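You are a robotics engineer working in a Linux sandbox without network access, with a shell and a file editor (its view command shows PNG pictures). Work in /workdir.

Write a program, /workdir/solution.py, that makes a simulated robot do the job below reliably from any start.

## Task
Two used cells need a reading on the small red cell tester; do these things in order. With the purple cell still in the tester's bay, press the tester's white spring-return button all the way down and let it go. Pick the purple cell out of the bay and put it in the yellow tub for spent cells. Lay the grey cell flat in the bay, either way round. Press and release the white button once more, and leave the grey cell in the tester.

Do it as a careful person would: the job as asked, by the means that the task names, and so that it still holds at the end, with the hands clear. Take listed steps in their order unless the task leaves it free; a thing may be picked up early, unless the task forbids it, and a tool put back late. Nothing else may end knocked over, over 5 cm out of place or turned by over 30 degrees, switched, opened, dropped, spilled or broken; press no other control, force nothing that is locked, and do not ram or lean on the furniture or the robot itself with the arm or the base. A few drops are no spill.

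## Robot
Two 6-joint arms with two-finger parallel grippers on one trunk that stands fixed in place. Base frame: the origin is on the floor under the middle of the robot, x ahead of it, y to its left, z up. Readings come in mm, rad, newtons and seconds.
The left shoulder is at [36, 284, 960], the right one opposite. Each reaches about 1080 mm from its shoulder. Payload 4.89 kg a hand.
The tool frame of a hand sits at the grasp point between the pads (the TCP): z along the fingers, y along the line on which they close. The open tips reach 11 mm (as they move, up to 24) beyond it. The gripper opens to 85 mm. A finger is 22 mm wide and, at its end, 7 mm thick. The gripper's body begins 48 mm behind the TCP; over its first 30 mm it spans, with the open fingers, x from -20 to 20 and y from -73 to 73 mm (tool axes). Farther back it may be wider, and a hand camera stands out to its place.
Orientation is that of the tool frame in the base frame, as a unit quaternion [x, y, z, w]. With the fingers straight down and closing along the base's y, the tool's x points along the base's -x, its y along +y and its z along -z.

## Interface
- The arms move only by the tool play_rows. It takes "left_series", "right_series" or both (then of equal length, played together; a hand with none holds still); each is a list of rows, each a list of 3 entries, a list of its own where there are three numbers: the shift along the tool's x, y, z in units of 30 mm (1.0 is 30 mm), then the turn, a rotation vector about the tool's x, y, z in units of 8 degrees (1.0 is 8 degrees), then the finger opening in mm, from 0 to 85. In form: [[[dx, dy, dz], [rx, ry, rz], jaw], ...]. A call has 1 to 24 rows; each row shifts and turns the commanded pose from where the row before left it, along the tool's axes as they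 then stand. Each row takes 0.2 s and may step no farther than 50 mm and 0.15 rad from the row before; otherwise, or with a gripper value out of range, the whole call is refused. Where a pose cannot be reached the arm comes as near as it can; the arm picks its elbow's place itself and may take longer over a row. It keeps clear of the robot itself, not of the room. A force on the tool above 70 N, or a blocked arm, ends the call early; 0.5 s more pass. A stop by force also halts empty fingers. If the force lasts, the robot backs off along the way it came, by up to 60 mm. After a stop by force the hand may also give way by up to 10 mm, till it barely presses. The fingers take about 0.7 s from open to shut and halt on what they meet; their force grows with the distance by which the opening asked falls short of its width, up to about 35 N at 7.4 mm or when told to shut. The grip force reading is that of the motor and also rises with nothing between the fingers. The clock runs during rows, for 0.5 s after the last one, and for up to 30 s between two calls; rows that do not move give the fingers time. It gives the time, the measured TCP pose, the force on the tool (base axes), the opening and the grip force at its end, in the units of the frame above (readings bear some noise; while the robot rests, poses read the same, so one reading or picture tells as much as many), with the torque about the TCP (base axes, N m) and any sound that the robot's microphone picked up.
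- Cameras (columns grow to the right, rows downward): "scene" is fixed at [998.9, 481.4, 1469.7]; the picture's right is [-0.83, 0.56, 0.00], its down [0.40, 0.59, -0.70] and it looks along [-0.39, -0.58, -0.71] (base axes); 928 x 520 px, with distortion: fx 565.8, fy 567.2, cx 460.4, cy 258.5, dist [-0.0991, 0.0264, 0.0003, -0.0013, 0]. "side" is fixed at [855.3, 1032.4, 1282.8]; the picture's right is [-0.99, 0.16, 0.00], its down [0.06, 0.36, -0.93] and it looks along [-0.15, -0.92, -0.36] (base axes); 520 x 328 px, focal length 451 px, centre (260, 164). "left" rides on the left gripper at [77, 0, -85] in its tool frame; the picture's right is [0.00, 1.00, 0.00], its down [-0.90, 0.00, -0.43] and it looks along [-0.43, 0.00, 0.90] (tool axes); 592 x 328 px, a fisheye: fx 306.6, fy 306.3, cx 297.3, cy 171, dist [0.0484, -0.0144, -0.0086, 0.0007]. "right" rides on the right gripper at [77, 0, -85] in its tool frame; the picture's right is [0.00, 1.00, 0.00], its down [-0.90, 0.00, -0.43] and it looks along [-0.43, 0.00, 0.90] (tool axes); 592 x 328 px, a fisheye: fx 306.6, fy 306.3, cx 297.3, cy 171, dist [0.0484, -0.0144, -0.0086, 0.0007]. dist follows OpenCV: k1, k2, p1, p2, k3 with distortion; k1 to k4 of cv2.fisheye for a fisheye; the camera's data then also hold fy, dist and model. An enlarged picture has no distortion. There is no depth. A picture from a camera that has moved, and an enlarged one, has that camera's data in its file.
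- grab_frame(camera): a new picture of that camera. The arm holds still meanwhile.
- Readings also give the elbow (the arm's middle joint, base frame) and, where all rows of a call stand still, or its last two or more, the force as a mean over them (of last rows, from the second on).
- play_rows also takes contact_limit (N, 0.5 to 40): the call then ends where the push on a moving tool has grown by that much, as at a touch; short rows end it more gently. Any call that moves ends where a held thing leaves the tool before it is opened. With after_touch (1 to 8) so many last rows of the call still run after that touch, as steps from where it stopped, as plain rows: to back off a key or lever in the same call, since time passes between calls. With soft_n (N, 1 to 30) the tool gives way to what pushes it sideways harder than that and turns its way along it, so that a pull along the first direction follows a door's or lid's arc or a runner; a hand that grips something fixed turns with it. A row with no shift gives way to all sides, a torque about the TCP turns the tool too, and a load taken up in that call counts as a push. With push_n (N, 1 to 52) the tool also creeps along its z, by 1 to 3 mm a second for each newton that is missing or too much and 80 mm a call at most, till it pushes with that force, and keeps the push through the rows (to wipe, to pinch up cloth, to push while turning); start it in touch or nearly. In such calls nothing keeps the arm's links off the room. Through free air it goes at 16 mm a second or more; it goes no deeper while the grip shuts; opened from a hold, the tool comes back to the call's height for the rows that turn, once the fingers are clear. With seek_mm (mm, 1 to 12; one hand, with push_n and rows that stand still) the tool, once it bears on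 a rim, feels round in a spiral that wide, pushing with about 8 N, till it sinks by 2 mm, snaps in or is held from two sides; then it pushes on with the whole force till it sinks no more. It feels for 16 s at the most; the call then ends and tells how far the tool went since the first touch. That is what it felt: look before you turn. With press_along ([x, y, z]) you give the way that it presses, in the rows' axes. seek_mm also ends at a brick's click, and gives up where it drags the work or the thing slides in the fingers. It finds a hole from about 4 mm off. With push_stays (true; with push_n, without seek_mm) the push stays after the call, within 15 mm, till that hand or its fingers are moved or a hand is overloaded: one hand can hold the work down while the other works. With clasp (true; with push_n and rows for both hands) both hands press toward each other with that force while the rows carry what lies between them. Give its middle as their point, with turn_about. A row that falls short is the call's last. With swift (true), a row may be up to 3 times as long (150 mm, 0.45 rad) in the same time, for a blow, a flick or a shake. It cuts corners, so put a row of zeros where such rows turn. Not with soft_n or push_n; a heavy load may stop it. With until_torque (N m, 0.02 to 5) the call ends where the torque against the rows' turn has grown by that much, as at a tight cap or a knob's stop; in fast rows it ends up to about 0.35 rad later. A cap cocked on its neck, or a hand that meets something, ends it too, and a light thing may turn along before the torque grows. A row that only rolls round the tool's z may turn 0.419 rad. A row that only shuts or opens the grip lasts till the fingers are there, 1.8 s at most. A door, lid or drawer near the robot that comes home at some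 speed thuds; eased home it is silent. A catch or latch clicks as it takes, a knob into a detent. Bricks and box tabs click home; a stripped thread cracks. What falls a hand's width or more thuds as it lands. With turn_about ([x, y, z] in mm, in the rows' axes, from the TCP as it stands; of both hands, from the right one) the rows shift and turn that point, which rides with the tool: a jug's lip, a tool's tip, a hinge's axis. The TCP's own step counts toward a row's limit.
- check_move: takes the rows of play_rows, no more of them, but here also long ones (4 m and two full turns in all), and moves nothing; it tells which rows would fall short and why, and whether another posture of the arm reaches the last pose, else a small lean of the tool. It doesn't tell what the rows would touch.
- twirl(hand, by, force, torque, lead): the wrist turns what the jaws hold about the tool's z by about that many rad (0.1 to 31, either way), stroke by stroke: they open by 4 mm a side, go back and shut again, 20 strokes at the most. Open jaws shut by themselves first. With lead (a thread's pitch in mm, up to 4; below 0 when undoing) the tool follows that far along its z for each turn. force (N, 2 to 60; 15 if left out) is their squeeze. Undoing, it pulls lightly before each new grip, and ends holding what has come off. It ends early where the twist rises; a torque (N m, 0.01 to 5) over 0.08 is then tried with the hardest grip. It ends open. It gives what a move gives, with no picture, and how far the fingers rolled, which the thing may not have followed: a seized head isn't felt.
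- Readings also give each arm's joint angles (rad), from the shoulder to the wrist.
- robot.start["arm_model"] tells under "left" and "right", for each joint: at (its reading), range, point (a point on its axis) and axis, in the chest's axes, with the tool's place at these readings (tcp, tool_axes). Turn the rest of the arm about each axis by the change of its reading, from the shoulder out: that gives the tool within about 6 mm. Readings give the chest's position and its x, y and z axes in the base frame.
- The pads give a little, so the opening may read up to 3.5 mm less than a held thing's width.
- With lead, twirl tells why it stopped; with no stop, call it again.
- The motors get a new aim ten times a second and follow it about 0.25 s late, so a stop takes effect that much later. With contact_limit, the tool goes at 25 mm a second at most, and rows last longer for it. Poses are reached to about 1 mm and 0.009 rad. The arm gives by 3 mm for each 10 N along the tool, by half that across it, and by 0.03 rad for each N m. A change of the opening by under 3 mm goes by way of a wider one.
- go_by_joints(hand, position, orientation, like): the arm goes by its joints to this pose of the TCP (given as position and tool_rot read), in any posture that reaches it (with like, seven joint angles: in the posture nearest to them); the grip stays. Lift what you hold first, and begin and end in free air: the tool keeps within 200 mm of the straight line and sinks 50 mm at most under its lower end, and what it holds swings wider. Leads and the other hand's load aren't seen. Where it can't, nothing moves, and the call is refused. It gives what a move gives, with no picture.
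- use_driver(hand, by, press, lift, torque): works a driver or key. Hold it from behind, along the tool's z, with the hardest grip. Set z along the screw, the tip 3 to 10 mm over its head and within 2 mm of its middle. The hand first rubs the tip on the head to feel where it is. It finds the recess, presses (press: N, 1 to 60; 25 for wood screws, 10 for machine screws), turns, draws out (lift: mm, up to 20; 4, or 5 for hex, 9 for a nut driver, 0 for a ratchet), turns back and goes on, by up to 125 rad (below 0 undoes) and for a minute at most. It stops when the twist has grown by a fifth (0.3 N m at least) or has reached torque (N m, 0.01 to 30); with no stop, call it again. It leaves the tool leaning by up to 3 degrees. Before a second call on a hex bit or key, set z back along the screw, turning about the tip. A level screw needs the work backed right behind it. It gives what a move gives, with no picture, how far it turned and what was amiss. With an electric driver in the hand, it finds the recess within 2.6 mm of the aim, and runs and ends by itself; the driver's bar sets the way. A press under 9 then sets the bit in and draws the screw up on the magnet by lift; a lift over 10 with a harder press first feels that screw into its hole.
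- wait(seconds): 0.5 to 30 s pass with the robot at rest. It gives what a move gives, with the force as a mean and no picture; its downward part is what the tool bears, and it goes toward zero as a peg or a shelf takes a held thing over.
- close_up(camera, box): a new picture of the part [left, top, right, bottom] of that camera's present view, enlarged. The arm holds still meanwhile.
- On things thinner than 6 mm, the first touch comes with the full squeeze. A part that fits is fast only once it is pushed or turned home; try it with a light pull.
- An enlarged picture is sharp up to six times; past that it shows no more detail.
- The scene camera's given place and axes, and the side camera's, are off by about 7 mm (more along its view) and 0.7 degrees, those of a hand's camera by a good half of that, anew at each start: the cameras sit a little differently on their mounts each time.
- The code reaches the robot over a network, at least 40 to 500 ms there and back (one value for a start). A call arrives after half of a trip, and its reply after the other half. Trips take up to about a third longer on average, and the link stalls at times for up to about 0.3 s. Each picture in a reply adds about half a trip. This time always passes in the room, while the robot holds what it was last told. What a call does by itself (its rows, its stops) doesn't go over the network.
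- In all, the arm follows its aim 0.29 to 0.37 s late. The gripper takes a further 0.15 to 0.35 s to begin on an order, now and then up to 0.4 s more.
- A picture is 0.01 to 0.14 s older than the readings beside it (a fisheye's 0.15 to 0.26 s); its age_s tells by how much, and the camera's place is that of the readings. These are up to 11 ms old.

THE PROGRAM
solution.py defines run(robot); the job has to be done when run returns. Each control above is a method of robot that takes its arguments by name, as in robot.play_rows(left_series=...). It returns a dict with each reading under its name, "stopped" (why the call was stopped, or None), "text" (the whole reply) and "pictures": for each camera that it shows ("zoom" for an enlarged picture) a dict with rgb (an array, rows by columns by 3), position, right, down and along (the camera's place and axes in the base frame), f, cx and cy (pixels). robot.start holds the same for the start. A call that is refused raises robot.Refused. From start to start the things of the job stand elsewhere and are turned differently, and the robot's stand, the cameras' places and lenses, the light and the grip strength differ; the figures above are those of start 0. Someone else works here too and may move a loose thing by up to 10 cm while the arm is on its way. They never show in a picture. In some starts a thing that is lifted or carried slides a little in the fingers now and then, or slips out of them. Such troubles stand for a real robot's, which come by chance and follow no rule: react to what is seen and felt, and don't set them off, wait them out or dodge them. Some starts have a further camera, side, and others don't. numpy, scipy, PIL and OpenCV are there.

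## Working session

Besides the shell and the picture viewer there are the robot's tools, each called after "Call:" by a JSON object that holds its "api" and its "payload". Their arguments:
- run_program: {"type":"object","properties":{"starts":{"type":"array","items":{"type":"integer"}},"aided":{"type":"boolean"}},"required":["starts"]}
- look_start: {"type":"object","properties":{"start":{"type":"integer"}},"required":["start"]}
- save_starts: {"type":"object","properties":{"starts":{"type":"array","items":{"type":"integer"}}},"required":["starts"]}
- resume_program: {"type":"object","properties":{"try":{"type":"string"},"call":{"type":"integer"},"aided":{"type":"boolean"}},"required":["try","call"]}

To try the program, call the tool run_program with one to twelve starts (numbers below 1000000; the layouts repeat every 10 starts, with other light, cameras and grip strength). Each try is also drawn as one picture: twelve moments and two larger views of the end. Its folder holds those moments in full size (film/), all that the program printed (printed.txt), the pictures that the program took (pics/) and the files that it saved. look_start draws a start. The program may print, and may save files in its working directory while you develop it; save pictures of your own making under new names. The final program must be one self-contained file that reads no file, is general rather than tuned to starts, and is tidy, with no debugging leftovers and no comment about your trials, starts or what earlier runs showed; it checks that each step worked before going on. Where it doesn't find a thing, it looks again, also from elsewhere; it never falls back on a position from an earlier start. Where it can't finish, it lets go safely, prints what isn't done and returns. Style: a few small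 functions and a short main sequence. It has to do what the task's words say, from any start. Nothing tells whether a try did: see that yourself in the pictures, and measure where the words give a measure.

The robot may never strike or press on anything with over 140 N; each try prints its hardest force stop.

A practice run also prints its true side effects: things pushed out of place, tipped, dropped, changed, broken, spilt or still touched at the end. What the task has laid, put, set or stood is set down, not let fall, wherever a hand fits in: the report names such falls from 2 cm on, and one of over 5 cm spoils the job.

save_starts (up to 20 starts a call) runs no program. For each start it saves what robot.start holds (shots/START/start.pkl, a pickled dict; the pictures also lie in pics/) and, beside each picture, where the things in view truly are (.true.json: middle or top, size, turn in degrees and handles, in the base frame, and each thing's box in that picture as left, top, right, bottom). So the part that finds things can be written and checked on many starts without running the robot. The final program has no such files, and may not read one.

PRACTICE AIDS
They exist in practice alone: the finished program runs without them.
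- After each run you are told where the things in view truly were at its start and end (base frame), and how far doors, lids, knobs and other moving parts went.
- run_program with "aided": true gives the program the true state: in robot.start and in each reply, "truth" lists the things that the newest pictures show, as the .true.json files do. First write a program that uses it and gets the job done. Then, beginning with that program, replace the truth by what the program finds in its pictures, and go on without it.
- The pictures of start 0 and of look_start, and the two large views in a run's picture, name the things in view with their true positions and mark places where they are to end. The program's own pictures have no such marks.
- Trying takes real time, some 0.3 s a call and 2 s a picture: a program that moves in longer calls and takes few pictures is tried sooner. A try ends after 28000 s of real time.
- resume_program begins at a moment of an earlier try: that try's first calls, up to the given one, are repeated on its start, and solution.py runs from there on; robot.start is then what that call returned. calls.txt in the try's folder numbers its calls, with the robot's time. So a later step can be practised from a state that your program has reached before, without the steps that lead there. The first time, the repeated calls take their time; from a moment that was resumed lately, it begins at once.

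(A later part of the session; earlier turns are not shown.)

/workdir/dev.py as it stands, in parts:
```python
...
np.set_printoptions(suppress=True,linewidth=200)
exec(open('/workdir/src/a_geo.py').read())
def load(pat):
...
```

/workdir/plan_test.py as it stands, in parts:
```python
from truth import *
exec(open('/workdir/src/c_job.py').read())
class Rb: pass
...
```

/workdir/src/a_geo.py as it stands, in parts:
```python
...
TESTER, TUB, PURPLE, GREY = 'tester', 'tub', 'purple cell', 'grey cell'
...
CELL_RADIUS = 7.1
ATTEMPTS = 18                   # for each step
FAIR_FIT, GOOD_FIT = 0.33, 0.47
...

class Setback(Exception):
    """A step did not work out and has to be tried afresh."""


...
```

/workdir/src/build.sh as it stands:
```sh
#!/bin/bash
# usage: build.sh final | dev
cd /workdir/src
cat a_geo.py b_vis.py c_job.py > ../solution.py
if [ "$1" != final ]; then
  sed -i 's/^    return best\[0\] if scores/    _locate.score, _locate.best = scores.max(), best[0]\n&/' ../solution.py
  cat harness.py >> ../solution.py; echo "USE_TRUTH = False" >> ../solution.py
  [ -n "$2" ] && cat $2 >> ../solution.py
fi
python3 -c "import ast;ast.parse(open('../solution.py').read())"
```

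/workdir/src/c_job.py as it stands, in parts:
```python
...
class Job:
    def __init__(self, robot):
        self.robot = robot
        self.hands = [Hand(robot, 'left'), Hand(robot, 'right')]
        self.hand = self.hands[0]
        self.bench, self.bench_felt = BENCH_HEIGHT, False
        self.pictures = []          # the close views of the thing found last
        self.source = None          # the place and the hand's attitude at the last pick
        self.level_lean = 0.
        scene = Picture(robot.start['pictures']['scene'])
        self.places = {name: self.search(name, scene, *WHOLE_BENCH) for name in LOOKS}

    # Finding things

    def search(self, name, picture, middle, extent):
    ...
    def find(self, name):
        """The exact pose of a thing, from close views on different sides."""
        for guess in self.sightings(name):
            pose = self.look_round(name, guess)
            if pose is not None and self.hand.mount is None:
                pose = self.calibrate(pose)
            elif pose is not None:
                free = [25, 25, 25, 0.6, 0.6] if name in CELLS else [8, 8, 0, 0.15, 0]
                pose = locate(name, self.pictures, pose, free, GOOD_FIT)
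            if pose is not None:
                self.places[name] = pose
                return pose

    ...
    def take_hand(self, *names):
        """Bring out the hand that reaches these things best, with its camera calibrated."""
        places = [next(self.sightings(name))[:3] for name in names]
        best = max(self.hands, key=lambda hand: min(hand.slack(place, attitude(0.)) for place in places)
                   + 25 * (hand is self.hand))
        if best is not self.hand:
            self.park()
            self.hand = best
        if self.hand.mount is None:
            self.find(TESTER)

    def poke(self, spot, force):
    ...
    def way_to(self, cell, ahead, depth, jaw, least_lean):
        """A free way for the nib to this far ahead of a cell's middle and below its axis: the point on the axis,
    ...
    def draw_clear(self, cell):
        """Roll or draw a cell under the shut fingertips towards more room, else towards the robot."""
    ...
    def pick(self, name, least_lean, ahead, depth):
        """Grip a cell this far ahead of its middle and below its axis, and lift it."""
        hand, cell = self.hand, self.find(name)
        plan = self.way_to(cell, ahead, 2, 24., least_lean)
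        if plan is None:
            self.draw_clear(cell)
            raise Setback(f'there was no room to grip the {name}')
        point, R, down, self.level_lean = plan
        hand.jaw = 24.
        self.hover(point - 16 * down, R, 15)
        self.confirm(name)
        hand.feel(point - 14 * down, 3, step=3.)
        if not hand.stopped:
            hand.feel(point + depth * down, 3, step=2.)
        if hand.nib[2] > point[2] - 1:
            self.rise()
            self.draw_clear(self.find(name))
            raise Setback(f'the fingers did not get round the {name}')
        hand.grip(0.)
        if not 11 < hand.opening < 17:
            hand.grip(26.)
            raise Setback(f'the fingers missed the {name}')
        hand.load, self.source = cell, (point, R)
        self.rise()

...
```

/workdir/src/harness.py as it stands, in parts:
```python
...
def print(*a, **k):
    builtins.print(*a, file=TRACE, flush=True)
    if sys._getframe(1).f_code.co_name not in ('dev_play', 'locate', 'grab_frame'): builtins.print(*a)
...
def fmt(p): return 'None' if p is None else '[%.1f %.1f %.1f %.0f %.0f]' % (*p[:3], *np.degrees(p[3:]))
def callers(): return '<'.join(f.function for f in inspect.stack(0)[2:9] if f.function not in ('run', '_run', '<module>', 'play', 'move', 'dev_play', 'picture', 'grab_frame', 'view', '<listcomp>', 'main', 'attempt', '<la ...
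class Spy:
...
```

```bash
cd /workdir; python3 - <<'E'
p='/workdir/src/a_geo.py';s=open(p).read()
s=s.replace("ATTEMPTS = 18 ","ATTEMPTS = 9  ")
i=s.index("BOXES = ");j=s.index("class Setback")
s=s[:i]+'''BOXES = {TESTER: [(-47.5, 0, 22, 29.5, 22), (-49, -17, 8, 8, 28), (35.5, 0, 10, 29.5, 22),
                  (0, 19, 27, 10.5, 17), (0, -19, 27, 10.5, 17), (0, 0, 27, 9, 12)],
         TUB: [(0, 0, 40, 40, 51)]}


'''+s[j:]
open(p,'w').write(s)
p='/workdir/src/c_job.py';s=open(p).read()
def rep(a,b):
    global s
    assert a in s,a
    s=s.replace(a,b)
rep('''        hand, cell = self.hand, self.find(name)
        plan = self.way_to(cell, ahead, 2, 24., least_lean)
        if plan is None:
            self.draw_clear(cell)
            raise Setback(f'there was no room to grip the {name}')
''','''        hand = self.hand
        for _ in range(6):
            cell = self.find(name)
            plan = self.way_to(cell, ahead, 2, 24., least_lean)
            if plan is not None:
                break
            self.draw_clear(cell)
        else:
            raise Setback(f'there is no room to grip the {name}')
''')
rep('''            self.hand = best
        if self.hand.mount is None:
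            self.find(TESTER)
''','''            self.hand = best
''')
rep("reaches these things best, with its camera calibrated.","reaches these things best.")
rep('''different sides."""
        for guess''','''different sides."""
        if self.hand.mount is None and name != TESTER:
            self.find(TESTER)
        for guess''')
open(p,'w').write(s)
p='/workdir/src/harness.py';s=open(p).read()
s=s.replace("'attempt', '<lambda>',","'attempt', '<lambda>', 'drop_play', 'feel',")
open(p,'w').write(s)
E
cat > exp_drop.py <<'E'
RNG = np.random.default_rng(); DROPS = {'put_in_tub': 2, 'lay_in_bay': 2}
def spy_rows(self, **k):
    names = [f.function for f in inspect.stack(0)[:12]]
    key = next((n for n in DROPS if n in names), None); side = next(s for s in k if s.endswith('series')); rows = k[side]
    if key and DROPS[key] and 'over' in names and 'hover' in names and len(rows) > 3:
        DROPS[key] -= 1; n = len(rows) - 3
        at = int(np.clip(RNG.choice([0, n - 4, n - 3, n - 2, RNG.integers(n)]) if key == 'put_in_tub' else RNG.choice([n - 3, n - 2, n - 1, n, RNG.integers(n)]), 0, n))
        rows = [[a, b, 20. if i >= at else 0.] for i, (a, b, c) in enumerate(rows[:at + 3])]
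        self._r.play_rows(**{side: rows}); print('forced drop', key, at, 'of', n)
        return self._r.play_rows(**{side: [[[0, 0, 0], [0, 0, 0], 0.]] * 4})
    return self._r.play_rows(**k)
Spy.play_rows = spy_rows
E
src/build.sh dev /workdir/exp_drop.py
```

```text
(no output)
```

Call:
{"api": "run_program", "payload": {"starts": [60,61,62,63,64,65,66,67,68,69], "aided": true}}

```text
start 60: the program ran to its end; ended at 1025 s after 360 calls; force stops 0; side effects: none; picture: runs/019_start60/film.png
truly, at the start (base frame, mm): cell tester test button middle [863.0, -67.0, 773.0], slid to -0.0 (shut 0.0, open 2.0); used purple alkaline cell middle [912.0, -50.0, 776.0], turned -90.0 degrees; spent cell tub top [784.0, 186.0, 752.0], turned 108.0 degrees; used grey alkaline cell middle [832.0, -333.0, 757.0], turned 126.0 degrees; cell tester bay top [912.0, -50.0, 762.0], turned -90.0 degrees; spent cell tub middle [784.0, 186.0, 775.0], turned 108.0 degrees; spent alkaline cell middle [793.0, 189.0, 759.0], turned 108.0 degrees; spent alkaline cell middle [808.0, 194.0, 759.0], turned 108.0 degrees
truly, at the end (base frame, mm): cell tester test button middle [859.0, -67.0, 773.0], slid to -0.0 (shut 0.0, open 2.0); used purple alkaline cell middle [775.0, 183.0, 767.0], turned -165.0 degrees; spent cell tub top [784.0, 186.0, 752.0], turned 108.0 degrees; used grey alkaline cell middle [908.0, -51.0, 769.0], turned 0.0 degrees; cell tester bay top [908.0, -50.0, 762.0], turned -90.0 degrees; spent cell tub middle [784.0, 186.0, 775.0], turned 108.0 degrees; spent alkaline cell middle [793.0, 189.0, 759.0], turned 108.0 degrees; spent alkaline cell middle [808.0, 194.0, 759.0], turned 108.0 degrees
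truly, parts that move: cell tester test button slides from 0 (shut) to 2 (open) mm: -0 at the start, -0 to 2.3 on the way, -0 at the end; speed knob turns from 0 (shut) to 270 (open) degrees: 0 at the start, 0 to 0 on the way, 0 at the end; fan rig shaft turns from 0 (shut) to 360 (open) degrees: 0 at the start, 0 to 0 on the way, 0 at the end; fan rig switch slides from 0 (shut) to 8 (open) mm: 0 at the start, 0 to 0 on the way, 0 at the end; contact leaf slides from 0 (shut) to 3 (open) mm: -0 at the start, -0 to 2 on the way, 0.9 at the end; remote three key slides from 0 (shut) to 0 (open) mm: -0 at the start, -0 to -0 on the way, -0 at the end; remote right key slides from 0 (shut) to 0 (open) mm: -0 at the start, -0 to -0 on the way, -0 at the end; remote up key slides from 0 (shut) to 0 (open) mm: -0 at the start, -0 to -0 on the way, -0 at the end
forced drop put_in_tub 8 of 12
Setback: the cell slipped out of the fingers
Setback: the purple cell is no longer where it was
Setback: the purple cell is no longer where it was
forced drop put_in_tub 0 of 4
Setback: the cell slipped out of the fingers
Setback: the purple cell is no longer where it was
Setback: the grey cell is no longer where it was
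forced drop lay_in_bay 9 of 10
Setback: the cell slipped out of the fingers
forced drop lay_in_bay 12 of 12
Setback: the cell slipped out of the fingers
Done.

start 61: the program ran to its end; ended at 851 s after 311 calls; force stops 0; side effects: none; picture: runs/019_start61/film.png
truly, at the start (base frame, mm): cell tester test button middle [863.0, -67.0, 773.0], slid to -0.0 (shut 0.0, open 2.0); used purple alkaline cell middle [912.0, -50.0, 776.0], turned -90.0 degrees; spent cell tub top [922.0, 250.0, 752.0], turned -95.0 degrees; used grey alkaline cell middle [926.0, -378.0, 757.0], turned -30.0 degrees; cell tester bay top [912.0, -50.0, 762.0], turned -90.0 degrees; cell tester middle [900.0, -50.0, 763.0], turned -90.0 degrees
truly, at the end (base frame, mm): cell tester test button middle [860.0, -69.0, 773.0], slid to -0.0 (shut 0.0, open 2.0); used purple alkaline cell middle [930.0, 246.0, 767.0], turned -5.0 degrees; spent cell tub top [922.0, 251.0, 752.0], turned -94.0 degrees; used grey alkaline cell middle [909.0, -51.0, 769.0], turned 1.0 degrees; cell tester bay top [908.0, -51.0, 762.0], turned -89.0 degrees; cell tester middle [896.0, -52.0, 763.0], turned -89.0 degrees
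truly, parts that move: cell tester test button slides from 0 (shut) to 2 (open) mm: -0 at the start, -0 to 2.2 on the way, -0 at the end; speed knob turns from 0 (shut) to 270 (open) degrees: 0 at the start, 0 to 0 on the way, 0 at the end; fan rig shaft turns from 0 (shut) to 360 (open) degrees: 0 at the start, 0 to 0 on the way, 0 at the end; fan rig switch slides from 0 (shut) to 8 (open) mm: 0 at the start, 0 to 0 on the way, 0 at the end; dimmer knob turns from 0 (shut) to 270 (open) degrees: 0 at the start, 0 to 0 on the way, 0 at the end; contact leaf slides from 0 (shut) to 3 (open) mm: -0 at the start, -0 to 1.7 on the way, 0.9 at the end; remote right key slides from 0 (shut) to 0 (open) mm: -0 at the start, -0 to -0 on the way, -0 at the end; remote up key slides from 0 (shut) to 0 (open) mm: -0 at the start, -0 to -0 on the way, -0 at the end
forced drop put_in_tub 10 of 14
Setback: the cell slipped out of the fingers
forced drop put_in_tub 1 of 4
Setback: the cell slipped out of the fingers
forced drop lay_in_bay 5 of 12
Setback: the cell slipped out of the fingers
Setback: the grey cell is no longer where it was
forced drop lay_in_bay 11 of 12
Setback: the cell slipped out of the fingers
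Setback: the tester is no longer where it was
Setback: the tester is no longer where it was
Done.

start 62: the program ran to its end; ended at 561 s after 220 calls; force stops 0; side effects: none; picture: runs/019_start62/film.png
truly, at the start (base frame, mm): cell tester test button middle [863.0, -67.0, 773.0], slid to -0.0 (shut 0.0, open 2.0); used purple alkaline cell middle [912.0, -50.0, 776.0], turned -90.0 degrees; spent cell tub top [779.0, -67.0, 752.0], turned -167.0 degrees; used grey alkaline cell middle [917.0, -236.0, 757.0], turned 111.0 degrees; cell tester bay top [912.0, -50.0, 762.0], turned -90.0 degrees; spent cell tub middle [779.0, -67.0, 775.0], turned -167.0 degrees; spent alkaline cell middle [777.0, -58.0, 759.0], turned -167.0 degrees; spent alkaline cell middle [774.0, -43.0, 759.0], turned -167.0 degrees
truly, at the end (base frame, mm): cell tester test button middle [863.0, -67.0, 773.0], slid to -0.0 (shut 0.0, open 2.0); used purple alkaline cell middle [828.0, -83.0, 757.0], turned -78.0 degrees; spent cell tub top [779.0, -67.0, 752.0], turned -168.0 degrees; used grey alkaline cell middle [917.0, -236.0, 757.0], turned 111.0 degrees; cell tester bay top [912.0, -50.0, 762.0], turned -90.0 degrees; spent cell tub middle [779.0, -67.0, 775.0], turned -168.0 degrees; spent alkaline cell middle [777.0, -58.0, 759.0], turned -168.0 degrees; spent alkaline cell middle [773.0, -43.0, 759.0], turned -168.0 degrees
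truly, parts that move: cell tester test button slides from 0 (shut) to 2 (open) mm: -0 at the start, -0 to 2.3 on the way, -0 at the end; contact leaf slides from 0 (shut) to 3 (open) mm: -0 at the start, -0 to -0 on the way, -0 at the end; speed knob turns from 0 (shut) to 270 (open) degrees: 0 at the start, 0 to 0 on the way, 0 at the end; fan rig shaft turns from 0 (shut) to 360 (open) degrees: 0 at the start, 0 to 0 on the way, 0 at the end; fan rig switch slides from 0 (shut) to 8 (open) mm: 0 at the start, 0 to 0 on the way, 0 at the end
forced drop put_in_tub 7 of 12
Setback: the cell slipped out of the fingers
Setback: the cell lies where the fingers cannot get at it
Setback: the cell lies where the fingers cannot get at it
Setback: the cell lies where the fingers cannot get at it
Setback: the cell lies where the fingers cannot get at it
Setback: the cell lies where the fingers cannot get at it
Setback: the cell lies where the fingers cannot get at it
Setback: the cell lies where the fingers cannot get at it
Setback: the cell lies where the fingers cannot get at it
Not done: put the purple cell in the tub; lay the grey cell in the bay; press the button with the grey cell in the bay

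start 63: the program ran to its end; ended at 989 s after 285 calls; force stops 0; side effects: none; picture: runs/019_start63/film.png
truly, at the start (base frame, mm): cell tester test button middle [913.0, -17.0, 773.0], slid to -0.0 (shut 0.0, open 2.0); used purple alkaline cell middle [962.0, 0.0, 776.0], turned -90.0 degrees; spent cell tub top [805.0, 203.0, 752.0], turned -103.0 degrees; used grey alkaline cell middle [829.0, -83.0, 757.0], turned -21.0 degrees; cell tester bay top [962.0, 0.0, 762.0], turned -90.0 degrees; spent alkaline cell middle [781.0, 208.0, 759.0], turned -103.0 degrees; spent cell tub middle [805.0, 203.0, 775.0], turned -103.0 degrees; spent alkaline cell middle [796.0, 205.0, 759.0], turned -103.0 degrees
truly, at the end (base frame, mm): cell tester test button middle [913.0, -17.0, 773.0], slid to -0.0 (shut 0.0, open 2.0); used purple alkaline cell middle [816.0, 191.0, 759.0], turned 44.0 degrees; spent cell tub top [805.0, 203.0, 752.0], turned -103.0 degrees; used grey alkaline cell middle [957.0, 569.0, 757.0], turned 178.0 degrees; cell tester bay top [962.0, 0.0, 762.0], turned -90.0 degrees; spent alkaline cell middle [778.0, 209.0, 759.0], turned -103.0 degrees; spent alkaline cell middle [792.0, 206.0, 759.0], turned -103.0 degrees; spent cell tub middle [805.0, 203.0, 775.0], turned -103.0 degrees
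truly, parts that move: cell tester test button slides from 0 (shut) to 2 (open) mm: -0 at the start, -0 to 2.2 on the way, -0 at the end; speed knob turns from 0 (shut) to 270 (open) degrees: 0 at the start, 0 to 0 on the way, 0 at the end; fan rig shaft turns from 0 (shut) to 360 (open) degrees: 0 at the start, 0 to 0 on the way, 0 at the end; fan rig switch slides from 0 (shut) to 8 (open) mm: 0 at the start, 0 to 0 on the way, 0 at the end; contact leaf slides from 0 (shut) to 3 (open) mm: -0 at the start, -0 to -0 on the way, -0 at the end; top pedestal drawer slides from 0 (shut) to 455 (open) mm: 0 at the start, 0 to 0 on the way, 0 at the end; remote right key slides from 0 (shut) to 0 (open) mm: -0 at the start, -0 to -0 on the way, -0 at the end; remote three key slides from 0 (shut) to 0 (open) mm: -0 at the start, -0 to -0 on the way, -0 at the end
forced drop put_in_tub 9 of 13
Setback: the cell slipped out of the fingers
forced drop put_in_tub 14 of 16
Setback: the cell slipped out of the fingers
forced drop lay_in_bay 4 of 6
Setback: the cell slipped out of the fingers
Setback: the grey cell is nowhere to be seen
Setback: the grey cell is nowhere to be seen
Setback: the grey cell is nowhere to be seen
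Setback: the grey cell is nowhere to be seen
Setback: the grey cell is nowhere to be seen
Setback: the grey cell is nowhere to be seen
Setback: the grey cell is nowhere to be seen
Setback: the grey cell is nowhere to be seen
Not done: lay the grey cell in the bay; press the button with the grey cell in the bay

start 64: the program ran to its end; ended at 955 s after 341 calls; force stops 0; side effects: used cell2 was dropped, not set down; picture: runs/019_start64/film.png
truly, at the start (base frame, mm): used purple alkaline cell middle [962.0, 0.0, 776.0], turned -90.0 degrees; spent cell tub top [904.0, 363.0, 752.0], turned 129.0 degrees; used grey alkaline cell middle [1009.0, -180.0, 757.0], turned 28.0 degrees; cell tester bay top [962.0, 0.0, 762.0], turned -90.0 degrees
truly, at the end (base frame, mm): used purple alkaline cell middle [895.0, 359.0, 767.0], turned -140.0 degrees; spent cell tub top [904.0, 363.0, 752.0], turned 129.0 degrees; used grey alkaline cell middle [1025.0, 6.0, 770.0], turned -2.0 degrees; cell tester bay top [962.0, 0.0, 762.0], turned -90.0 degrees
truly, parts that move: speed knob turns from 0 (shut) to 270 (open) degrees: 0 at the start, 0 to 0 on the way, 0 at the end; fan rig shaft turns from 0 (shut) to 360 (open) degrees: 0 at the start, 0 to 0 on the way, 0 at the end; fan rig switch slides from 0 (shut) to 8 (open) mm: 0 at the start, 0 to 0 on the way, 0 at the end; dimmer knob turns from 0 (shut) to 270 (open) degrees: 0 at the start, 0 to 0 on the way, 0 at the end; test button slides from 0 (shut) to 2 (open) mm: -0 at the start, -0 to -0 on the way, -0 at the end; trainer switch slides from 0 (shut) to 8 (open) mm: 0 at the start, 0 to 0 on the way, 0 at the end; cell tester test button slides from 0 (shut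) to 2 (open) mm: -0 at the start, -0 to 2.3 on the way, -0 at the end; contact leaf slides from 0 (shut) to 3 (open) mm: -0 at the start, -0 to -0 on the way, -0 at the end
forced drop put_in_tub 0 of 21
Setback: the cell slipped out of the fingers
forced drop put_in_tub 9 of 20
Setback: the cell slipped out of the fingers
Setback: the purple cell is no longer where it was
forced drop lay_in_bay 5 of 6
Setback: the cell slipped out of the fingers
Setback: the grey cell is no longer where it was
Setback: the grey cell is no longer where it was
Setback: the grey cell is no longer where it was
Setback: the grey cell is no longer where it was
Setback: the grey cell is no longer where it was
Setback: the grey cell is no longer where it was
Setback: the grey cell is no longer where it was
Setback: the grey cell is no longer where it was
Not done: lay the grey cell in the bay; press the button with the grey cell in the bay

start 65: the program ran to its end; ended at 627 s after 193 calls; force stops 0; side effects: none; picture: runs/019_start65/film.png
truly, at the start (base frame, mm): cell tester test button middle [913.0, -17.0, 773.0], slid to -0.0 (shut 0.0, open 2.0); used purple alkaline cell middle [962.0, 0.0, 776.0], turned -90.0 degrees; spent cell tub top [797.0, 115.0, 752.0], turned -113.0 degrees; used grey alkaline cell middle [996.0, -306.0, 757.0], turned -29.0 degrees; cell tester bay top [962.0, 0.0, 762.0], turned -90.0 degrees; spent alkaline cell middle [774.0, 125.0, 759.0], turned -113.0 degrees; spent cell tub middle [797.0, 115.0, 775.0], turned -113.0 degrees; spent alkaline cell middle [789.0, 118.0, 759.0], turned -113.0 degrees
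truly, at the end (base frame, mm): cell tester test button middle [913.0, -17.0, 773.0], slid to -0.0 (shut 0.0, open 2.0); used purple alkaline cell middle [811.0, 121.0, 767.0], turned 129.0 degrees; spent cell tub top [797.0, 115.0, 752.0], turned -113.0 degrees; used grey alkaline cell middle [1083.0, 9.0, 757.0], turned 165.0 degrees; cell tester bay top [962.0, 0.0, 762.0], turned -90.0 degrees; spent alkaline cell middle [772.0, 126.0, 759.0], turned -113.0 degrees; spent cell tub middle [797.0, 115.0, 775.0], turned -113.0 degrees; spent alkaline cell middle [789.0, 118.0, 759.0], turned -113.0 degrees
truly, parts that move: cell tester test button slides from 0 (shut) to 2 (open) mm: -0 at the start, -0 to 2.2 on the way, -0 at the end; speed knob turns from 0 (shut) to 270 (open) degrees: 0 at the start, 0 to 0 on the way, 0 at the end; fan rig shaft turns from 0 (shut) to 360 (open) degrees: 0 at the start, 0 to 0 on the way, 0 at the end; fan rig switch slides from 0 (shut) to 8 (open) mm: 0 at the start, 0 to 0 on the way, 0 at the end; contact leaf slides from 0 (shut) to 3 (open) mm: -0 at the start, -0 to -0 on the way, -0 at the end; parts scale tare button slides from 0 (shut) to 2 (open) mm: -0 at the start, -0 to -0 on the way, -0 at the end; dimmer knob turns from 0 (shut) to 270 (open) degrees: 0 at the start, 0 to 0 on the way, 0 at the end; top pedestal drawer slides from 0 (shut) to 455 (open) mm: 0 at the start, 0 to 0 on the way, 0 at the end
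forced drop put_in_tub 9 of 12
Setback: the cell slipped out of the fingers
forced drop lay_in_bay 10 of 11
Setback: the cell slipped out of the fingers
Setback: the cell lies where the fingers cannot get at it
forced drop lay_in_bay 1 of 3
Setback: the cell slipped out of the fingers
Setback: the cell lies where the fingers cannot get at it
Setback: the cell lies where the fingers cannot get at it
Setback: the cell lies where the fingers cannot get at it
Setback: the cell lies where the fingers cannot get at it
Setback: the cell lies where the fingers cannot get at it
Setback: the cell lies where the fingers cannot get at it
Not done: lay the grey cell in the bay; press the button with the grey cell in the bay

start 66: the program ran to its end; ended at 773 s after 265 calls; force stops 0; side effects: none; picture: runs/019_start66/film.png
truly, at the start (base frame, mm): cell tester test button middle [863.0, 33.0, 773.0], slid to -0.0 (shut 0.0, open 2.0); used purple alkaline cell middle [912.0, 50.0, 776.0], turned -90.0 degrees; spent cell tub top [818.0, 426.0, 752.0], turned 34.0 degrees; used grey alkaline cell middle [769.0, -37.0, 757.0], turned 21.0 degrees; cell tester bay top [912.0, 50.0, 762.0], turned -90.0 degrees; spent cell tub middle [818.0, 426.0, 775.0], turned 34.0 degrees; spent alkaline cell middle [823.0, 418.0, 759.0], turned 34.0 degrees; spent alkaline cell middle [832.0, 405.0, 759.0], turned 34.0 degrees
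truly, at the end (base frame, mm): cell tester test button middle [860.0, 33.0, 773.0], slid to -0.0 (shut 0.0, open 2.0); used purple alkaline cell middle [817.0, 431.0, 759.0], turned 34.0 degrees; spent cell tub top [818.0, 426.0, 752.0], turned 34.0 degrees; used grey alkaline cell middle [909.0, 50.0, 769.0], turned 0.0 degrees; cell tester bay top [909.0, 49.0, 762.0], turned -90.0 degrees; spent cell tub middle [818.0, 426.0, 775.0], turned 34.0 degrees; spent alkaline cell middle [824.0, 417.0, 759.0], turned 34.0 degrees
truly, parts that move: cell tester test button slides from 0 (shut) to 2 (open) mm: -0 at the start, -0 to 2.4 on the way, -0 at the end; contact leaf slides from 0 (shut) to 3 (open) mm: -0 at the start, -0 to 1.8 on the way, 0.9 at the end; speed knob turns from 0 (shut) to 270 (open) degrees: 0 at the start, 0 to 0 on the way, 0 at the end; fan rig shaft turns from 0 (shut) to 360 (open) degrees: 0 at the start, 0 to 0 on the way, 0 at the end; fan rig switch slides from 0 (shut) to 8 (open) mm: 0 at the start, 0 to 0 on the way, 0 at the end; dimmer knob turns from 0 (shut) to 270 (open) degrees: 0 at the start, 0 to 0 on the way, 0 at the end; trainer switch slides from 0 (shut) to 8 (open) mm: 0 at the start, 0 to 0 on the way, 0 at the end; test button slides from 0 (shut) to 2 (open) mm: -0 at the start, -0 to -0 on the way, -0 at the end
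forced drop put_in_tub 0 of 19
Setback: the cell slipped out of the fingers
forced drop put_in_tub 15 of 19
Setback: the cell slipped out of the fingers
forced drop lay_in_bay 6 of 6
Setback: the cell slipped out of the fingers
forced drop lay_in_bay 1 of 2
Setback: the cell slipped out of the fingers
Setback: a place to look from is out of reach
Done.

start 67: the program ran to its end; ended at 1024 s after 361 calls; force stops 0; side effects: none; picture: runs/019_start67/film.png
truly, at the start (base frame, mm): cell tester test button middle [913.0, 33.0, 773.0], slid to -0.0 (shut 0.0, open 2.0); used purple alkaline cell middle [962.0, 50.0, 776.0], turned -90.0 degrees; spent cell tub top [918.0, 274.0, 752.0], turned -161.0 degrees; used grey alkaline cell middle [835.0, -155.0, 757.0], turned -74.0 degrees; cell tester bay top [962.0, 50.0, 762.0], turned -90.0 degrees; spent cell tub middle [918.0, 274.0, 775.0], turned -161.0 degrees; spent alkaline cell middle [910.0, 298.0, 759.0], turned -161.0 degrees; spent alkaline cell middle [915.0, 282.0, 759.0], turned -161.0 degrees
truly, at the end (base frame, mm): cell tester test button middle [913.0, 33.0, 773.0], slid to -0.0 (shut 0.0, open 2.0); used purple alkaline cell middle [959.0, 92.0, 775.0], turned -38.0 degrees; spent cell tub top [918.0, 274.0, 752.0], turned -161.0 degrees; used grey alkaline cell middle [835.0, -155.0, 757.0], turned -74.0 degrees; cell tester bay top [962.0, 50.0, 762.0], turned -90.0 degrees; spent cell tub middle [918.0, 274.0, 775.0], turned -161.0 degrees; spent alkaline cell middle [910.0, 298.0, 759.0], turned -161.0 degrees; spent alkaline cell middle [915.0, 282.0, 759.0], turned -161.0 degrees
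truly, parts that move: cell tester test button slides from 0 (shut) to 2 (open) mm: -0 at the start, -0 to 2.4 on the way, -0 at the end; speed knob turns from 0 (shut) to 270 (open) degrees: 0 at the start, 0 to 0 on the way, 0 at the end; fan rig shaft turns from 0 (shut) to 360 (open) degrees: 0 at the start, 0 to 0 on the way, 0 at the end; fan rig switch slides from 0 (shut) to 8 (open) mm: 0 at the start, 0 to 0 on the way, 0 at the end; contact leaf slides from 0 (shut) to 3 (open) mm: -0 at the start, -0 to -0 on the way, -0 at the end; remote right key slides from 0 (shut) to 0 (open) mm: -0 at the start, -0 to -0 on the way, -0 at the end; remote up key slides from 0 (shut) to 0 (open) mm: -0 at the start, -0 to -0 on the way, -0 at the end
forced drop put_in_tub 0 of 18
Setback: the cell slipped out of the fingers
Setback: the purple cell is nowhere to be seen
Setback: the purple cell is nowhere to be seen
Setback: the purple cell is nowhere to be seen
Setback: the purple cell is nowhere to be seen
Setback: the purple cell is nowhere to be seen
Setback: the purple cell is nowhere to be seen
Setback: the purple cell is nowhere to be seen
Setback: the purple cell is nowhere to be seen
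Not done: put the purple cell in the tub; lay the grey cell in the bay; press the button with the grey cell in the bay

start 68: the program ran to its end; ended at 1195 s after 412 calls; force stops 0; side effects: none; picture: runs/019_start68/film.png
truly, at the start (base frame, mm): cell tester test button middle [913.0, -17.0, 773.0], slid to -0.0 (shut 0.0, open 2.0); used purple alkaline cell middle [962.0, 0.0, 776.0], turned -90.0 degrees; spent cell tub top [993.0, 367.0, 753.0], turned -61.0 degrees; used grey alkaline cell middle [832.0, -253.0, 757.0], turned 138.0 degrees; cell tester bay top [962.0, 0.0, 762.0], turned -90.0 degrees
truly, at the end (base frame, mm): cell tester test button middle [913.0, -17.0, 773.0], slid to -0.0 (shut 0.0, open 2.0); used purple alkaline cell middle [999.0, 371.0, 769.0], turned 27.0 degrees; spent cell tub top [993.0, 367.0, 753.0], turned -61.0 degrees; used grey alkaline cell middle [977.0, -137.0, 775.0], turned 125.0 degrees; cell tester bay top [962.0, 0.0, 762.0], turned -90.0 degrees
truly, parts that move: cell tester test button slides from 0 (shut) to 2 (open) mm: -0 at the start, -0 to 2.5 on the way, -0 at the end; speed knob turns from 0 (shut) to 270 (open) degrees: 0 at the start, 0 to 0 on the way, 0 at the end; fan rig shaft turns from 0 (shut) to 360 (open) degrees: 0 at the start, 0 to 0 on the way, 0 at the end; fan rig switch slides from 0 (shut) to 8 (open) mm: 0 at the start, 0 to 0 on the way, 0 at the end; dimmer knob turns from 0 (shut) to 270 (open) degrees: 0 at the start, 0 to 0 on the way, 0 at the end; test button slides from 0 (shut) to 2 (open) mm: -0 at the start, -0 to -0 on the way, -0 at the end; trainer switch slides from 0 (shut) to 8 (open) mm: 0 at the start, 0 to 0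 on the way, 0 at the end; contact leaf slides from 0 (shut) to 3 (open) mm: -0 at the start, -0 to -0 on the way, -0 at the end
Setback: the cell slipped out of the fingers
forced drop put_in_tub 0 of 20
Setback: the cell slipped out of the fingers
forced drop put_in_tub 15 of 19
Setback: the cell slipped out of the fingers
forced drop lay_in_bay 8 of 10
Setback: the cell slipped out of the fingers
Setback: the cell slipped out of the fingers
forced drop lay_in_bay 3 of 3
Setback: the cell slipped out of the fingers
Setback: the cell slipped out of the fingers
Setback: the grey cell is nowhere to be seen
Setback: the grey cell is nowhere to be seen
Setback: the grey cell is nowhere to be seen
Setback: the grey cell is nowhere to be seen
Setback: the grey cell is nowhere to be seen
Not done: lay the grey cell in the bay; press the button with the grey cell in the bay

start 69: the program ran to its end; ended at 632 s after 222 calls; force stops 0; side effects: none; picture: runs/019_start69/film.png
truly, at the start (base frame, mm): cell tester test button middle [863.0, -17.0, 773.0], slid to -0.0 (shut 0.0, open 2.0); used purple alkaline cell middle [912.0, 0.0, 776.0], turned -90.0 degrees; spent cell tub top [903.0, 230.0, 752.0], turned -3.0 degrees; used grey alkaline cell middle [982.0, -323.0, 757.0], turned -19.0 degrees; cell tester bay top [912.0, 0.0, 762.0], turned -90.0 degrees
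truly, at the end (base frame, mm): cell tester test button middle [861.0, -17.0, 773.0], slid to -0.0 (shut 0.0, open 2.0); used purple alkaline cell middle [906.0, 254.0, 759.0], turned -2.0 degrees; spent cell tub top [903.0, 231.0, 752.0], turned -2.0 degrees; used grey alkaline cell middle [911.0, -1.0, 769.0], turned 180.0 degrees; cell tester bay top [910.0, 0.0, 762.0], turned -90.0 degrees
truly, parts that move: cell tester test button slides from 0 (shut) to 2 (open) mm: -0 at the start, -0 to 2.4 on the way, -0 at the end; speed knob turns from 0 (shut) to 270 (open) degrees: 0 at the start, 0 to 0 on the way, 0 at the end; fan rig switch slides from 0 (shut) to 8 (open) mm: 0 at the start, 0 to 0 on the way, 0 at the end; fan rig shaft turns from 0 (shut) to 360 (open) degrees: 0 at the start, 0 to 0 on the way, -0 at the end; contact leaf slides from 0 (shut) to 3 (open) mm: -0 at the start, -0 to 2 on the way, 0.9 at the end; remote right key slides from 0 (shut) to 0 (open) mm: -0 at the start, -0 to -0 on the way, -0 at the end; parts scale tare button slides from 0 (shut) to 2 (open) mm: -0 at the start, -0 to -0 on the way, -0 at the end; dimmer knob turns from 0 (shut) to 270 (open) degrees: 0 at the start, 0 to 0 on the way, 0 at the end
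forced drop put_in_tub 8 of 14
Setback: the cell slipped out of the fingers
forced drop put_in_tub 0 of 6
Setback: the cell slipped out of the fingers
Setback: the purple cell is not in the tub
forced drop lay_in_bay 12 of 12
Setback: the cell slipped out of the fingers
forced drop lay_in_bay 1 of 4
Setback: the cell slipped out of the fingers
Done.
```

```bash
cd /workdir; ls; wc -l src/*; cat src/build.sh; cat src/a_geo.py
```

```text
X.pkl
absent.pkl
absent.py
aided.py
calls.py
dev.py
dump.py
exp0.py
exp_drop.py
exp_profile.py
exp_tight.py
kin.py
lib0.py
m1.py
m2.py
m3.py
pics
plan_test.py
reach.py
redo.pkl
redo.py
replay.pkl
replay.py
runs
sheet.py
sheet2.py
shots
show.py
solution.py
src
start0
stats.py
tr.sh
truth.py
   85 src/a_geo.py
  145 src/b_vis.py
  110 src/b_vis_old.txt
   10 src/build.sh
  430 src/c_job.py
  321 src/c_job_old.txt
   69 src/harness.py
 1170 total
#!/bin/bash
# usage: build.sh final | dev
cd /workdir/src
cat a_geo.py b_vis.py c_job.py > ../solution.py
if [ "$1" != final ]; then
  sed -i 's/^    return best\[0\] if scores/    _locate.score, _locate.best = scores.max(), best[0]\n&/' ../solution.py
  cat harness.py >> ../solution.py; echo "USE_TRUTH = False" >> ../solution.py
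  [ -n "$2" ] && cat $2 >> ../solution.py
fi
python3 -c "import ast;ast.parse(open('../solution.py').read())"
"""Take a reading of the purple cell, bin it, load the grey cell into the tester and take its reading.

Lengths are in mm. The pose of a thing is [x, y, z, yaw, pitch] in the base frame.
"""
import itertools

import cv2
import numpy as np
from scipy.spatial.transform import Rotation

TESTER, TUB, PURPLE, GREY = 'tester', 'tub', 'purple cell', 'grey cell'
CELLS = PURPLE, GREY
UP = np.array([0., 0., 1.])
BENCH_HEIGHT = 750.             # first guess only; it is measured on the tester
CARRY_HEIGHT = 70.              # of the fingertips over the bench
CELL_RADIUS = 7.1
ATTEMPTS = 9                    # for each step
FAIR_FIT, GOOD_FIT = 0.33, 0.47
WHOLE_BENCH = (880, 0), (220, 520)                  # middle and half extent
CLOSE_VIEWS = (110, 15), (0, 5), (-110, 30), (-135, 0), (-60, 5), (60, 5), (135, 0)    # the hand's twist and tilt
BUTTON_STOP = 24.3                      # of the fingertips over the bench, with the button all the way down
BUTTON = np.array([-49., -17., 27.])    # in the tester's frame: x along the bay, away from the spring leaf
SEAT = np.array([0., 0., 19.])          # the middle of a cell that lies flat in the bay
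CAMERA = np.array([77., 0., -84.5])     # in the tool frame
CAMERA_AXES = np.array([[0., 1., 0.], [-0.9028, 0., -0.4301], [-0.4301, 0., 0.9028]]).T
# What the hand has to keep clear of, as boxes in a thing's frame: middle x and y, half length and width, height.
BOXES = {TESTER: [(-47.5, 0, 22, 29.5, 22), (-49, -17, 8, 8, 28), (35.5, 0, 10, 29.5, 22),
                  (0, 19, 27, 10.5, 17), (0, -19, 27, 10.5, 17), (0, 0, 27, 9, 12)],
         TUB: [(0, 0, 40, 40, 51)]}


class Setback(Exception):
    """A step did not work out and has to be tried afresh."""


def heading(yaw):
    return np.array([np.cos(yaw), np.sin(yaw), 0.])


def wrap(angle):
    return (angle + np.pi) % (2 * np.pi) - np.pi


def axes(poses):
    """The rotation matrix of each pose."""
    angles = np.asarray(poses)[..., 3:5] * [1, -1]
    return Rotation.from_euler('ZY', angles).as_matrix()


def point_on(pose, local):
    return pose[:3] + local @ axes(pose).T


def attitude(yaw, lean=0., bank=0.):
    """Fingers down and closing across yaw, their tips leaning towards yaw and banked to its left."""
    return Rotation.from_euler('ZXY', [yaw, bank, np.pi - lean]).as_matrix()


def to_swing_twist(R):
    axis = np.cross(-UP, R[:, 2])
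    sine = np.linalg.norm(axis)
    swing = axis * np.arctan2(sine, -R[2, 2]) / max(sine, 1e-9)
    y = Rotation.from_rotvec(-swing).apply(R[:, 1])
    return np.array([swing[0], swing[1], np.arctan2(-y[0], y[1])])


def from_swing_twist(angles):
    return Rotation.from_rotvec([angles[0], angles[1], 0.]).as_matrix() @ attitude(angles[2])


def nib(R):
    """From the TCP to the middle of the fingertips' lowest edge."""
    return R @ [11 * np.clip(-R[2, 0] / 0.05, -1, 1), 0., 24.2]


def hand_points(opening):
    """Points on the fingers, their links, the camera and its line of sight, in the tool frame."""
    heights = np.r_[0, 6.5:97:6]
    widths = np.interp(heights, [38, 46, 90], [11, 14, 20])
    depths = np.interp(heights, [0, 6.5, 38, 46, 90], [6.5, 13, 13, 29, 60])
    fingers = [[a * width, side * (opening / 2 + b * depth), 24.2 - height] for height, width, depth in zip(heights, widths, depths)
               for a, b, side in itertools.product(np.linspace(-1, 1, 5), (0, 0.5, 1), (-1, 1))]
    return np.r_[fingers, np.linspace([0, 0, 15], CAMERA, 20), CAMERA + list(itertools.product((-15, 15), repeat=3))]
```

```bash
cd /workdir; cat src/b_vis.py
```

```text
# Colours, as lower and upper bounds on log(R/G), log(B/G) and the lightness against the whole picture's.
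RED = [0.5, -0.55, -9], [3, 0.3, 9]
YELLOW = [0, -4, -9], [0.6, -0.7, 9]
VIOLET = [0.25, -0.05, -9], [2, 1, 9]
PLUM = [0.45, -0.35, -9], [2, 1, 9]        # violet in the tub's yellow light
SLATE = [-0.12, -0.26, -9], [0.18, 0.1, 0.35]
WHITE = [-0.2, -0.4, 0], [0.25, 0.1, 9]
WARM = [0.15, -4, -9], [3, -0.12, 9]
# Colour contrasts, as weights on a difference of log RGB.
REDDER = np.array([2.5, -2.5, 0.])
YELLOWER = np.array([1.0, 2.0, -3.0])
PURPLER = np.array([0.5, -5.0, 5.5])
GREYER = np.array([-4.5, 0.5, 3.5])
LIGHTER = np.array([0., 1.0, 1.0])
NEAR_SIDE, FAR_SIDE = 1, -1


def outline(centre, size, corner, count, contrast, side=0):
    """Edges round a level, rounded rectangle. An edge is a point, its outward normal, the contrast
    of inside against outside, and the side of the thing (seen from the camera) on which it shows."""
    angles = (np.arange(count) + 0.5) * 2 * np.pi / count
    rays = np.c_[np.cos(angles), np.sin(angles)]
    points = rays / np.abs(rays).max(axis=1, keepdims=True) * size / 2
    cores = np.clip(points, corner - np.array(size) / 2, np.array(size) / 2 - corner)
    normals = (points - cores) / np.linalg.norm(points - cores, axis=1, keepdims=True)
    return [np.r_[centre + np.r_[core + corner * normal, 0], normal, 0, contrast, side]
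            for core, normal in zip(cores, normals)]


def cell_edges(body):
    """The edges of a cell along x, with its light cap ahead and z towards the camera."""
    sides = [np.r_[x, way * CELL_RADIUS, 0, 0, way, 0, body if x < 12 else LIGHTER, 0]
             for x in np.r_[np.linspace(-22, 9, 9), 16, 21] for way in (-1, 1)]
    rings = [np.r_[x, CELL_RADIUS * np.sin(angle), CELL_RADIUS * np.cos(angle), way, 0, 0, contrast, 0]
             for x, way, contrast in ((-24.5, -1, body), (12.5, -1, LIGHTER), (12.5, -1, -body), (24., 1, LIGHTER))
             for angle in np.linspace(-0.9, 0.9, 6)]
    return sides + rings


def tester_edges():
    case = (outline([-12, 0, 21], [112, 56], 7, 32, REDDER, FAR_SIDE)
            + outline([-12, 0, 2], [112, 56], 7, 32, REDDER, NEAR_SIDE))
    button = (outline(BUTTON, [11.4, 11.4], 5.7, 16, -REDDER, FAR_SIDE)
              + outline(BUTTON - 3 * UP, [11.4, 11.4], 5.7, 16, -REDDER, NEAR_SIDE))
    display = outline([-49, 9, 23.8], [12, 27], 0.5, 24, LIGHTER)
    screws = [edge for y in (-23, 23) for edge in outline([-33, y, 23.7], [3.2, 3.2], 1.6, 6, LIGHTER)]
    return case + button + display + screws


def tub_edges():
    return (outline([0, 0, 50], [73, 73], 6, 48, YELLOWER, FAR_SIDE)
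            + outline([0, 0, 1], [73, 73], 6, 48, YELLOWER, NEAR_SIDE))


class Look:
    """How a thing looks: its edges, and patches of a known colour, each a grid of x, y and z values."""

    def __init__(self, edges, *patches):
        self.points, self.normals, self.contrasts, self.sides = np.split(np.float32(edges), [3, 6, 9], axis=1)
        self.patches = [(np.float32(list(itertools.product(*grid))), colour) for grid, colour in patches]


CELL_BODY = (-18, -6, 6), (-4, 0, 4), [6]
CELL_FLANKS = (-15, 5), (-14, 14), [0]
CELL_CAP = (16, 21), (-3, 0, 3), [6]
LOOKS = {
    TESTER: Look(tester_edges(), ([(-62, -36, -15, 15, 39), (-15, 15), [22]], RED), ([[-49], (-17, 0, 9, 18), [25]], WHITE)),
    TUB: Look(tub_edges(), ([(-28, 0, 28), (-28, 0, 28), [40]], YELLOW)),
    PURPLE: Look(cell_edges(PURPLER), (CELL_BODY, VIOLET), (CELL_CAP, WHITE)),
    GREY: Look(cell_edges(GREYER), (CELL_BODY, SLATE), (CELL_CAP, WHITE), (CELL_FLANKS, WARM)),
}


class Picture:
    """A camera's picture, in which points of the room can be looked up."""

    def __init__(self, data, position=None, frame=None):
        self.data = data
        self.position = np.array(data['position']) if position is None else position
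        self.frame = np.array([data['right'], data['down'], data['along']]).T if frame is None else frame
        self.tones = np.log(cv2.GaussianBlur(np.float32(data['rgb']), (0, 0), 0.7) + 8)
        self.tones -= np.median(self.tones[..., 1])

    def hide_fingers(self, opening, holding):
        aside = np.abs(np.arange(self.tones.shape[1]) - self.data['cx'])
        self.tones[215:, aside > opening - 10] = np.nan
        self.tones[145:, aside < 22 * holding] = np.nan

    def colours(self, points):
        """Log RGB at an N x M array of points; NaN where they are out of sight."""
        data, lens = self.data, self.data['dist']
        x, y, z = np.moveaxis(np.float32(points - self.position) @ np.float32(self.frame), -1, 0)
        radius = np.hypot(x, y) + 1e-6
        angle = np.minimum(np.arctan2(radius, z), 1.2)
        bent, terms = (angle, lens[::-1]) if data['model'] == 'fisheye' else (np.tan(angle), lens[1::-1])
        scale = bent * np.polyval(np.float32([*terms, 1]), bent ** 2) / radius
        columns, rows = np.float32([data['cx'] + data['f'] * x * scale, data['cy'] + data['fy'] * y * scale])
        return cv2.remap(self.tones, columns, rows, cv2.INTER_LINEAR, borderValue=[np.nan] * 3)

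    def place(self, name, poses, local):
        """A thing's points in the room, for each pose. A cell is rolled so that it faces the camera."""
        R = axes(poses)
        if name in CELLS:
            side = np.cross(self.position - poses[:, :3], R[:, :, 0])
            side /= np.linalg.norm(side, axis=1, keepdims=True)
            R = np.stack([R[:, :, 0], side, np.cross(R[:, :, 0], side)], axis=2)
        return poses[:, None, :3] + local @ R.transpose(0, 2, 1)

    def share(self, points, colour):
        """The share of each row of points that has this colour."""
        tints = self.colours(points) @ np.float32([[1, 0, 0], [-1, -1, 1], [0, 1, 0]])
        seen = np.maximum(np.isfinite(tints[..., 0]).sum(axis=1), tints.shape[1] / 2)
        return ((tints > colour[0]) & (tints < colour[1])).all(axis=2).sum(axis=1) / seen

    def colour_fit(self, name, poses):
        return np.prod([np.clip(1.5 * self.share(self.place(name, poses, grid), colour), 0.1, 1)
                        for grid, colour in LOOKS[name].patches], axis=0)

    def fit(self, name, poses, gap):
        """How well each pose fits (up to 1), comparing the colours this far to both sides of each edge."""
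        look = LOOKS[name]
        gap = max(gap, 1.2 * np.linalg.norm(poses[0, :3] - self.position) / self.data['f'])
        inner, outer = (self.place(name, poses, look.points + way * look.normals) for way in (-gap, gap))
        shown = ((outer - inner) * (self.position - inner)).sum(axis=2) * look.sides.T >= 0
        edges = np.tanh(((self.colours(inner) - self.colours(outer)) * look.contrasts).sum(axis=2))
        seen = np.maximum((shown & np.isfinite(edges)).sum(axis=1), 0.7 * shown.sum(axis=1))
        return np.nansum(edges * shown, axis=1) / seen * self.colour_fit(name, poses)


def locate(name, pictures, guess, spread, least_fit=FAIR_FIT):
    """The pose within guess +- spread that fits the pictures best, by a narrowing random search; None if none fits."""
    random, spread = np.random.default_rng(0), np.array(spread, float)
    batches = guess + spread * random.uniform(-1, 1, (1 + int(spread[0] * spread[1] / 2000), 10000, 5))
    colour = np.concatenate([pictures[0].colour_fit(name, batch) for batch in batches])
    poses = batches.reshape(-1, 5)[np.argsort(-colour)[:4000]]
    for gap in np.geomspace(5, 0.8, 16):
        scores = np.mean([picture.fit(name, poses, gap) for picture in pictures], axis=0)
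        best = poses[np.argsort(-scores)[:int(10 * gap) + 12]]
        first, second, third = best[random.integers(len(best), size=(3, 600))]
        jitter = random.normal(size=(600, 5)) * [1, 1, 1, 0.03, 0.03] * gap ** 2 / 6
        mixed = (second - third) * random.choice([0, 0.6], size=(600, 1))
        poses = np.clip(np.r_[best, first + mixed + jitter], guess - spread, guess + spread)
    return best[0] if scores.max() > least_fit else None
```

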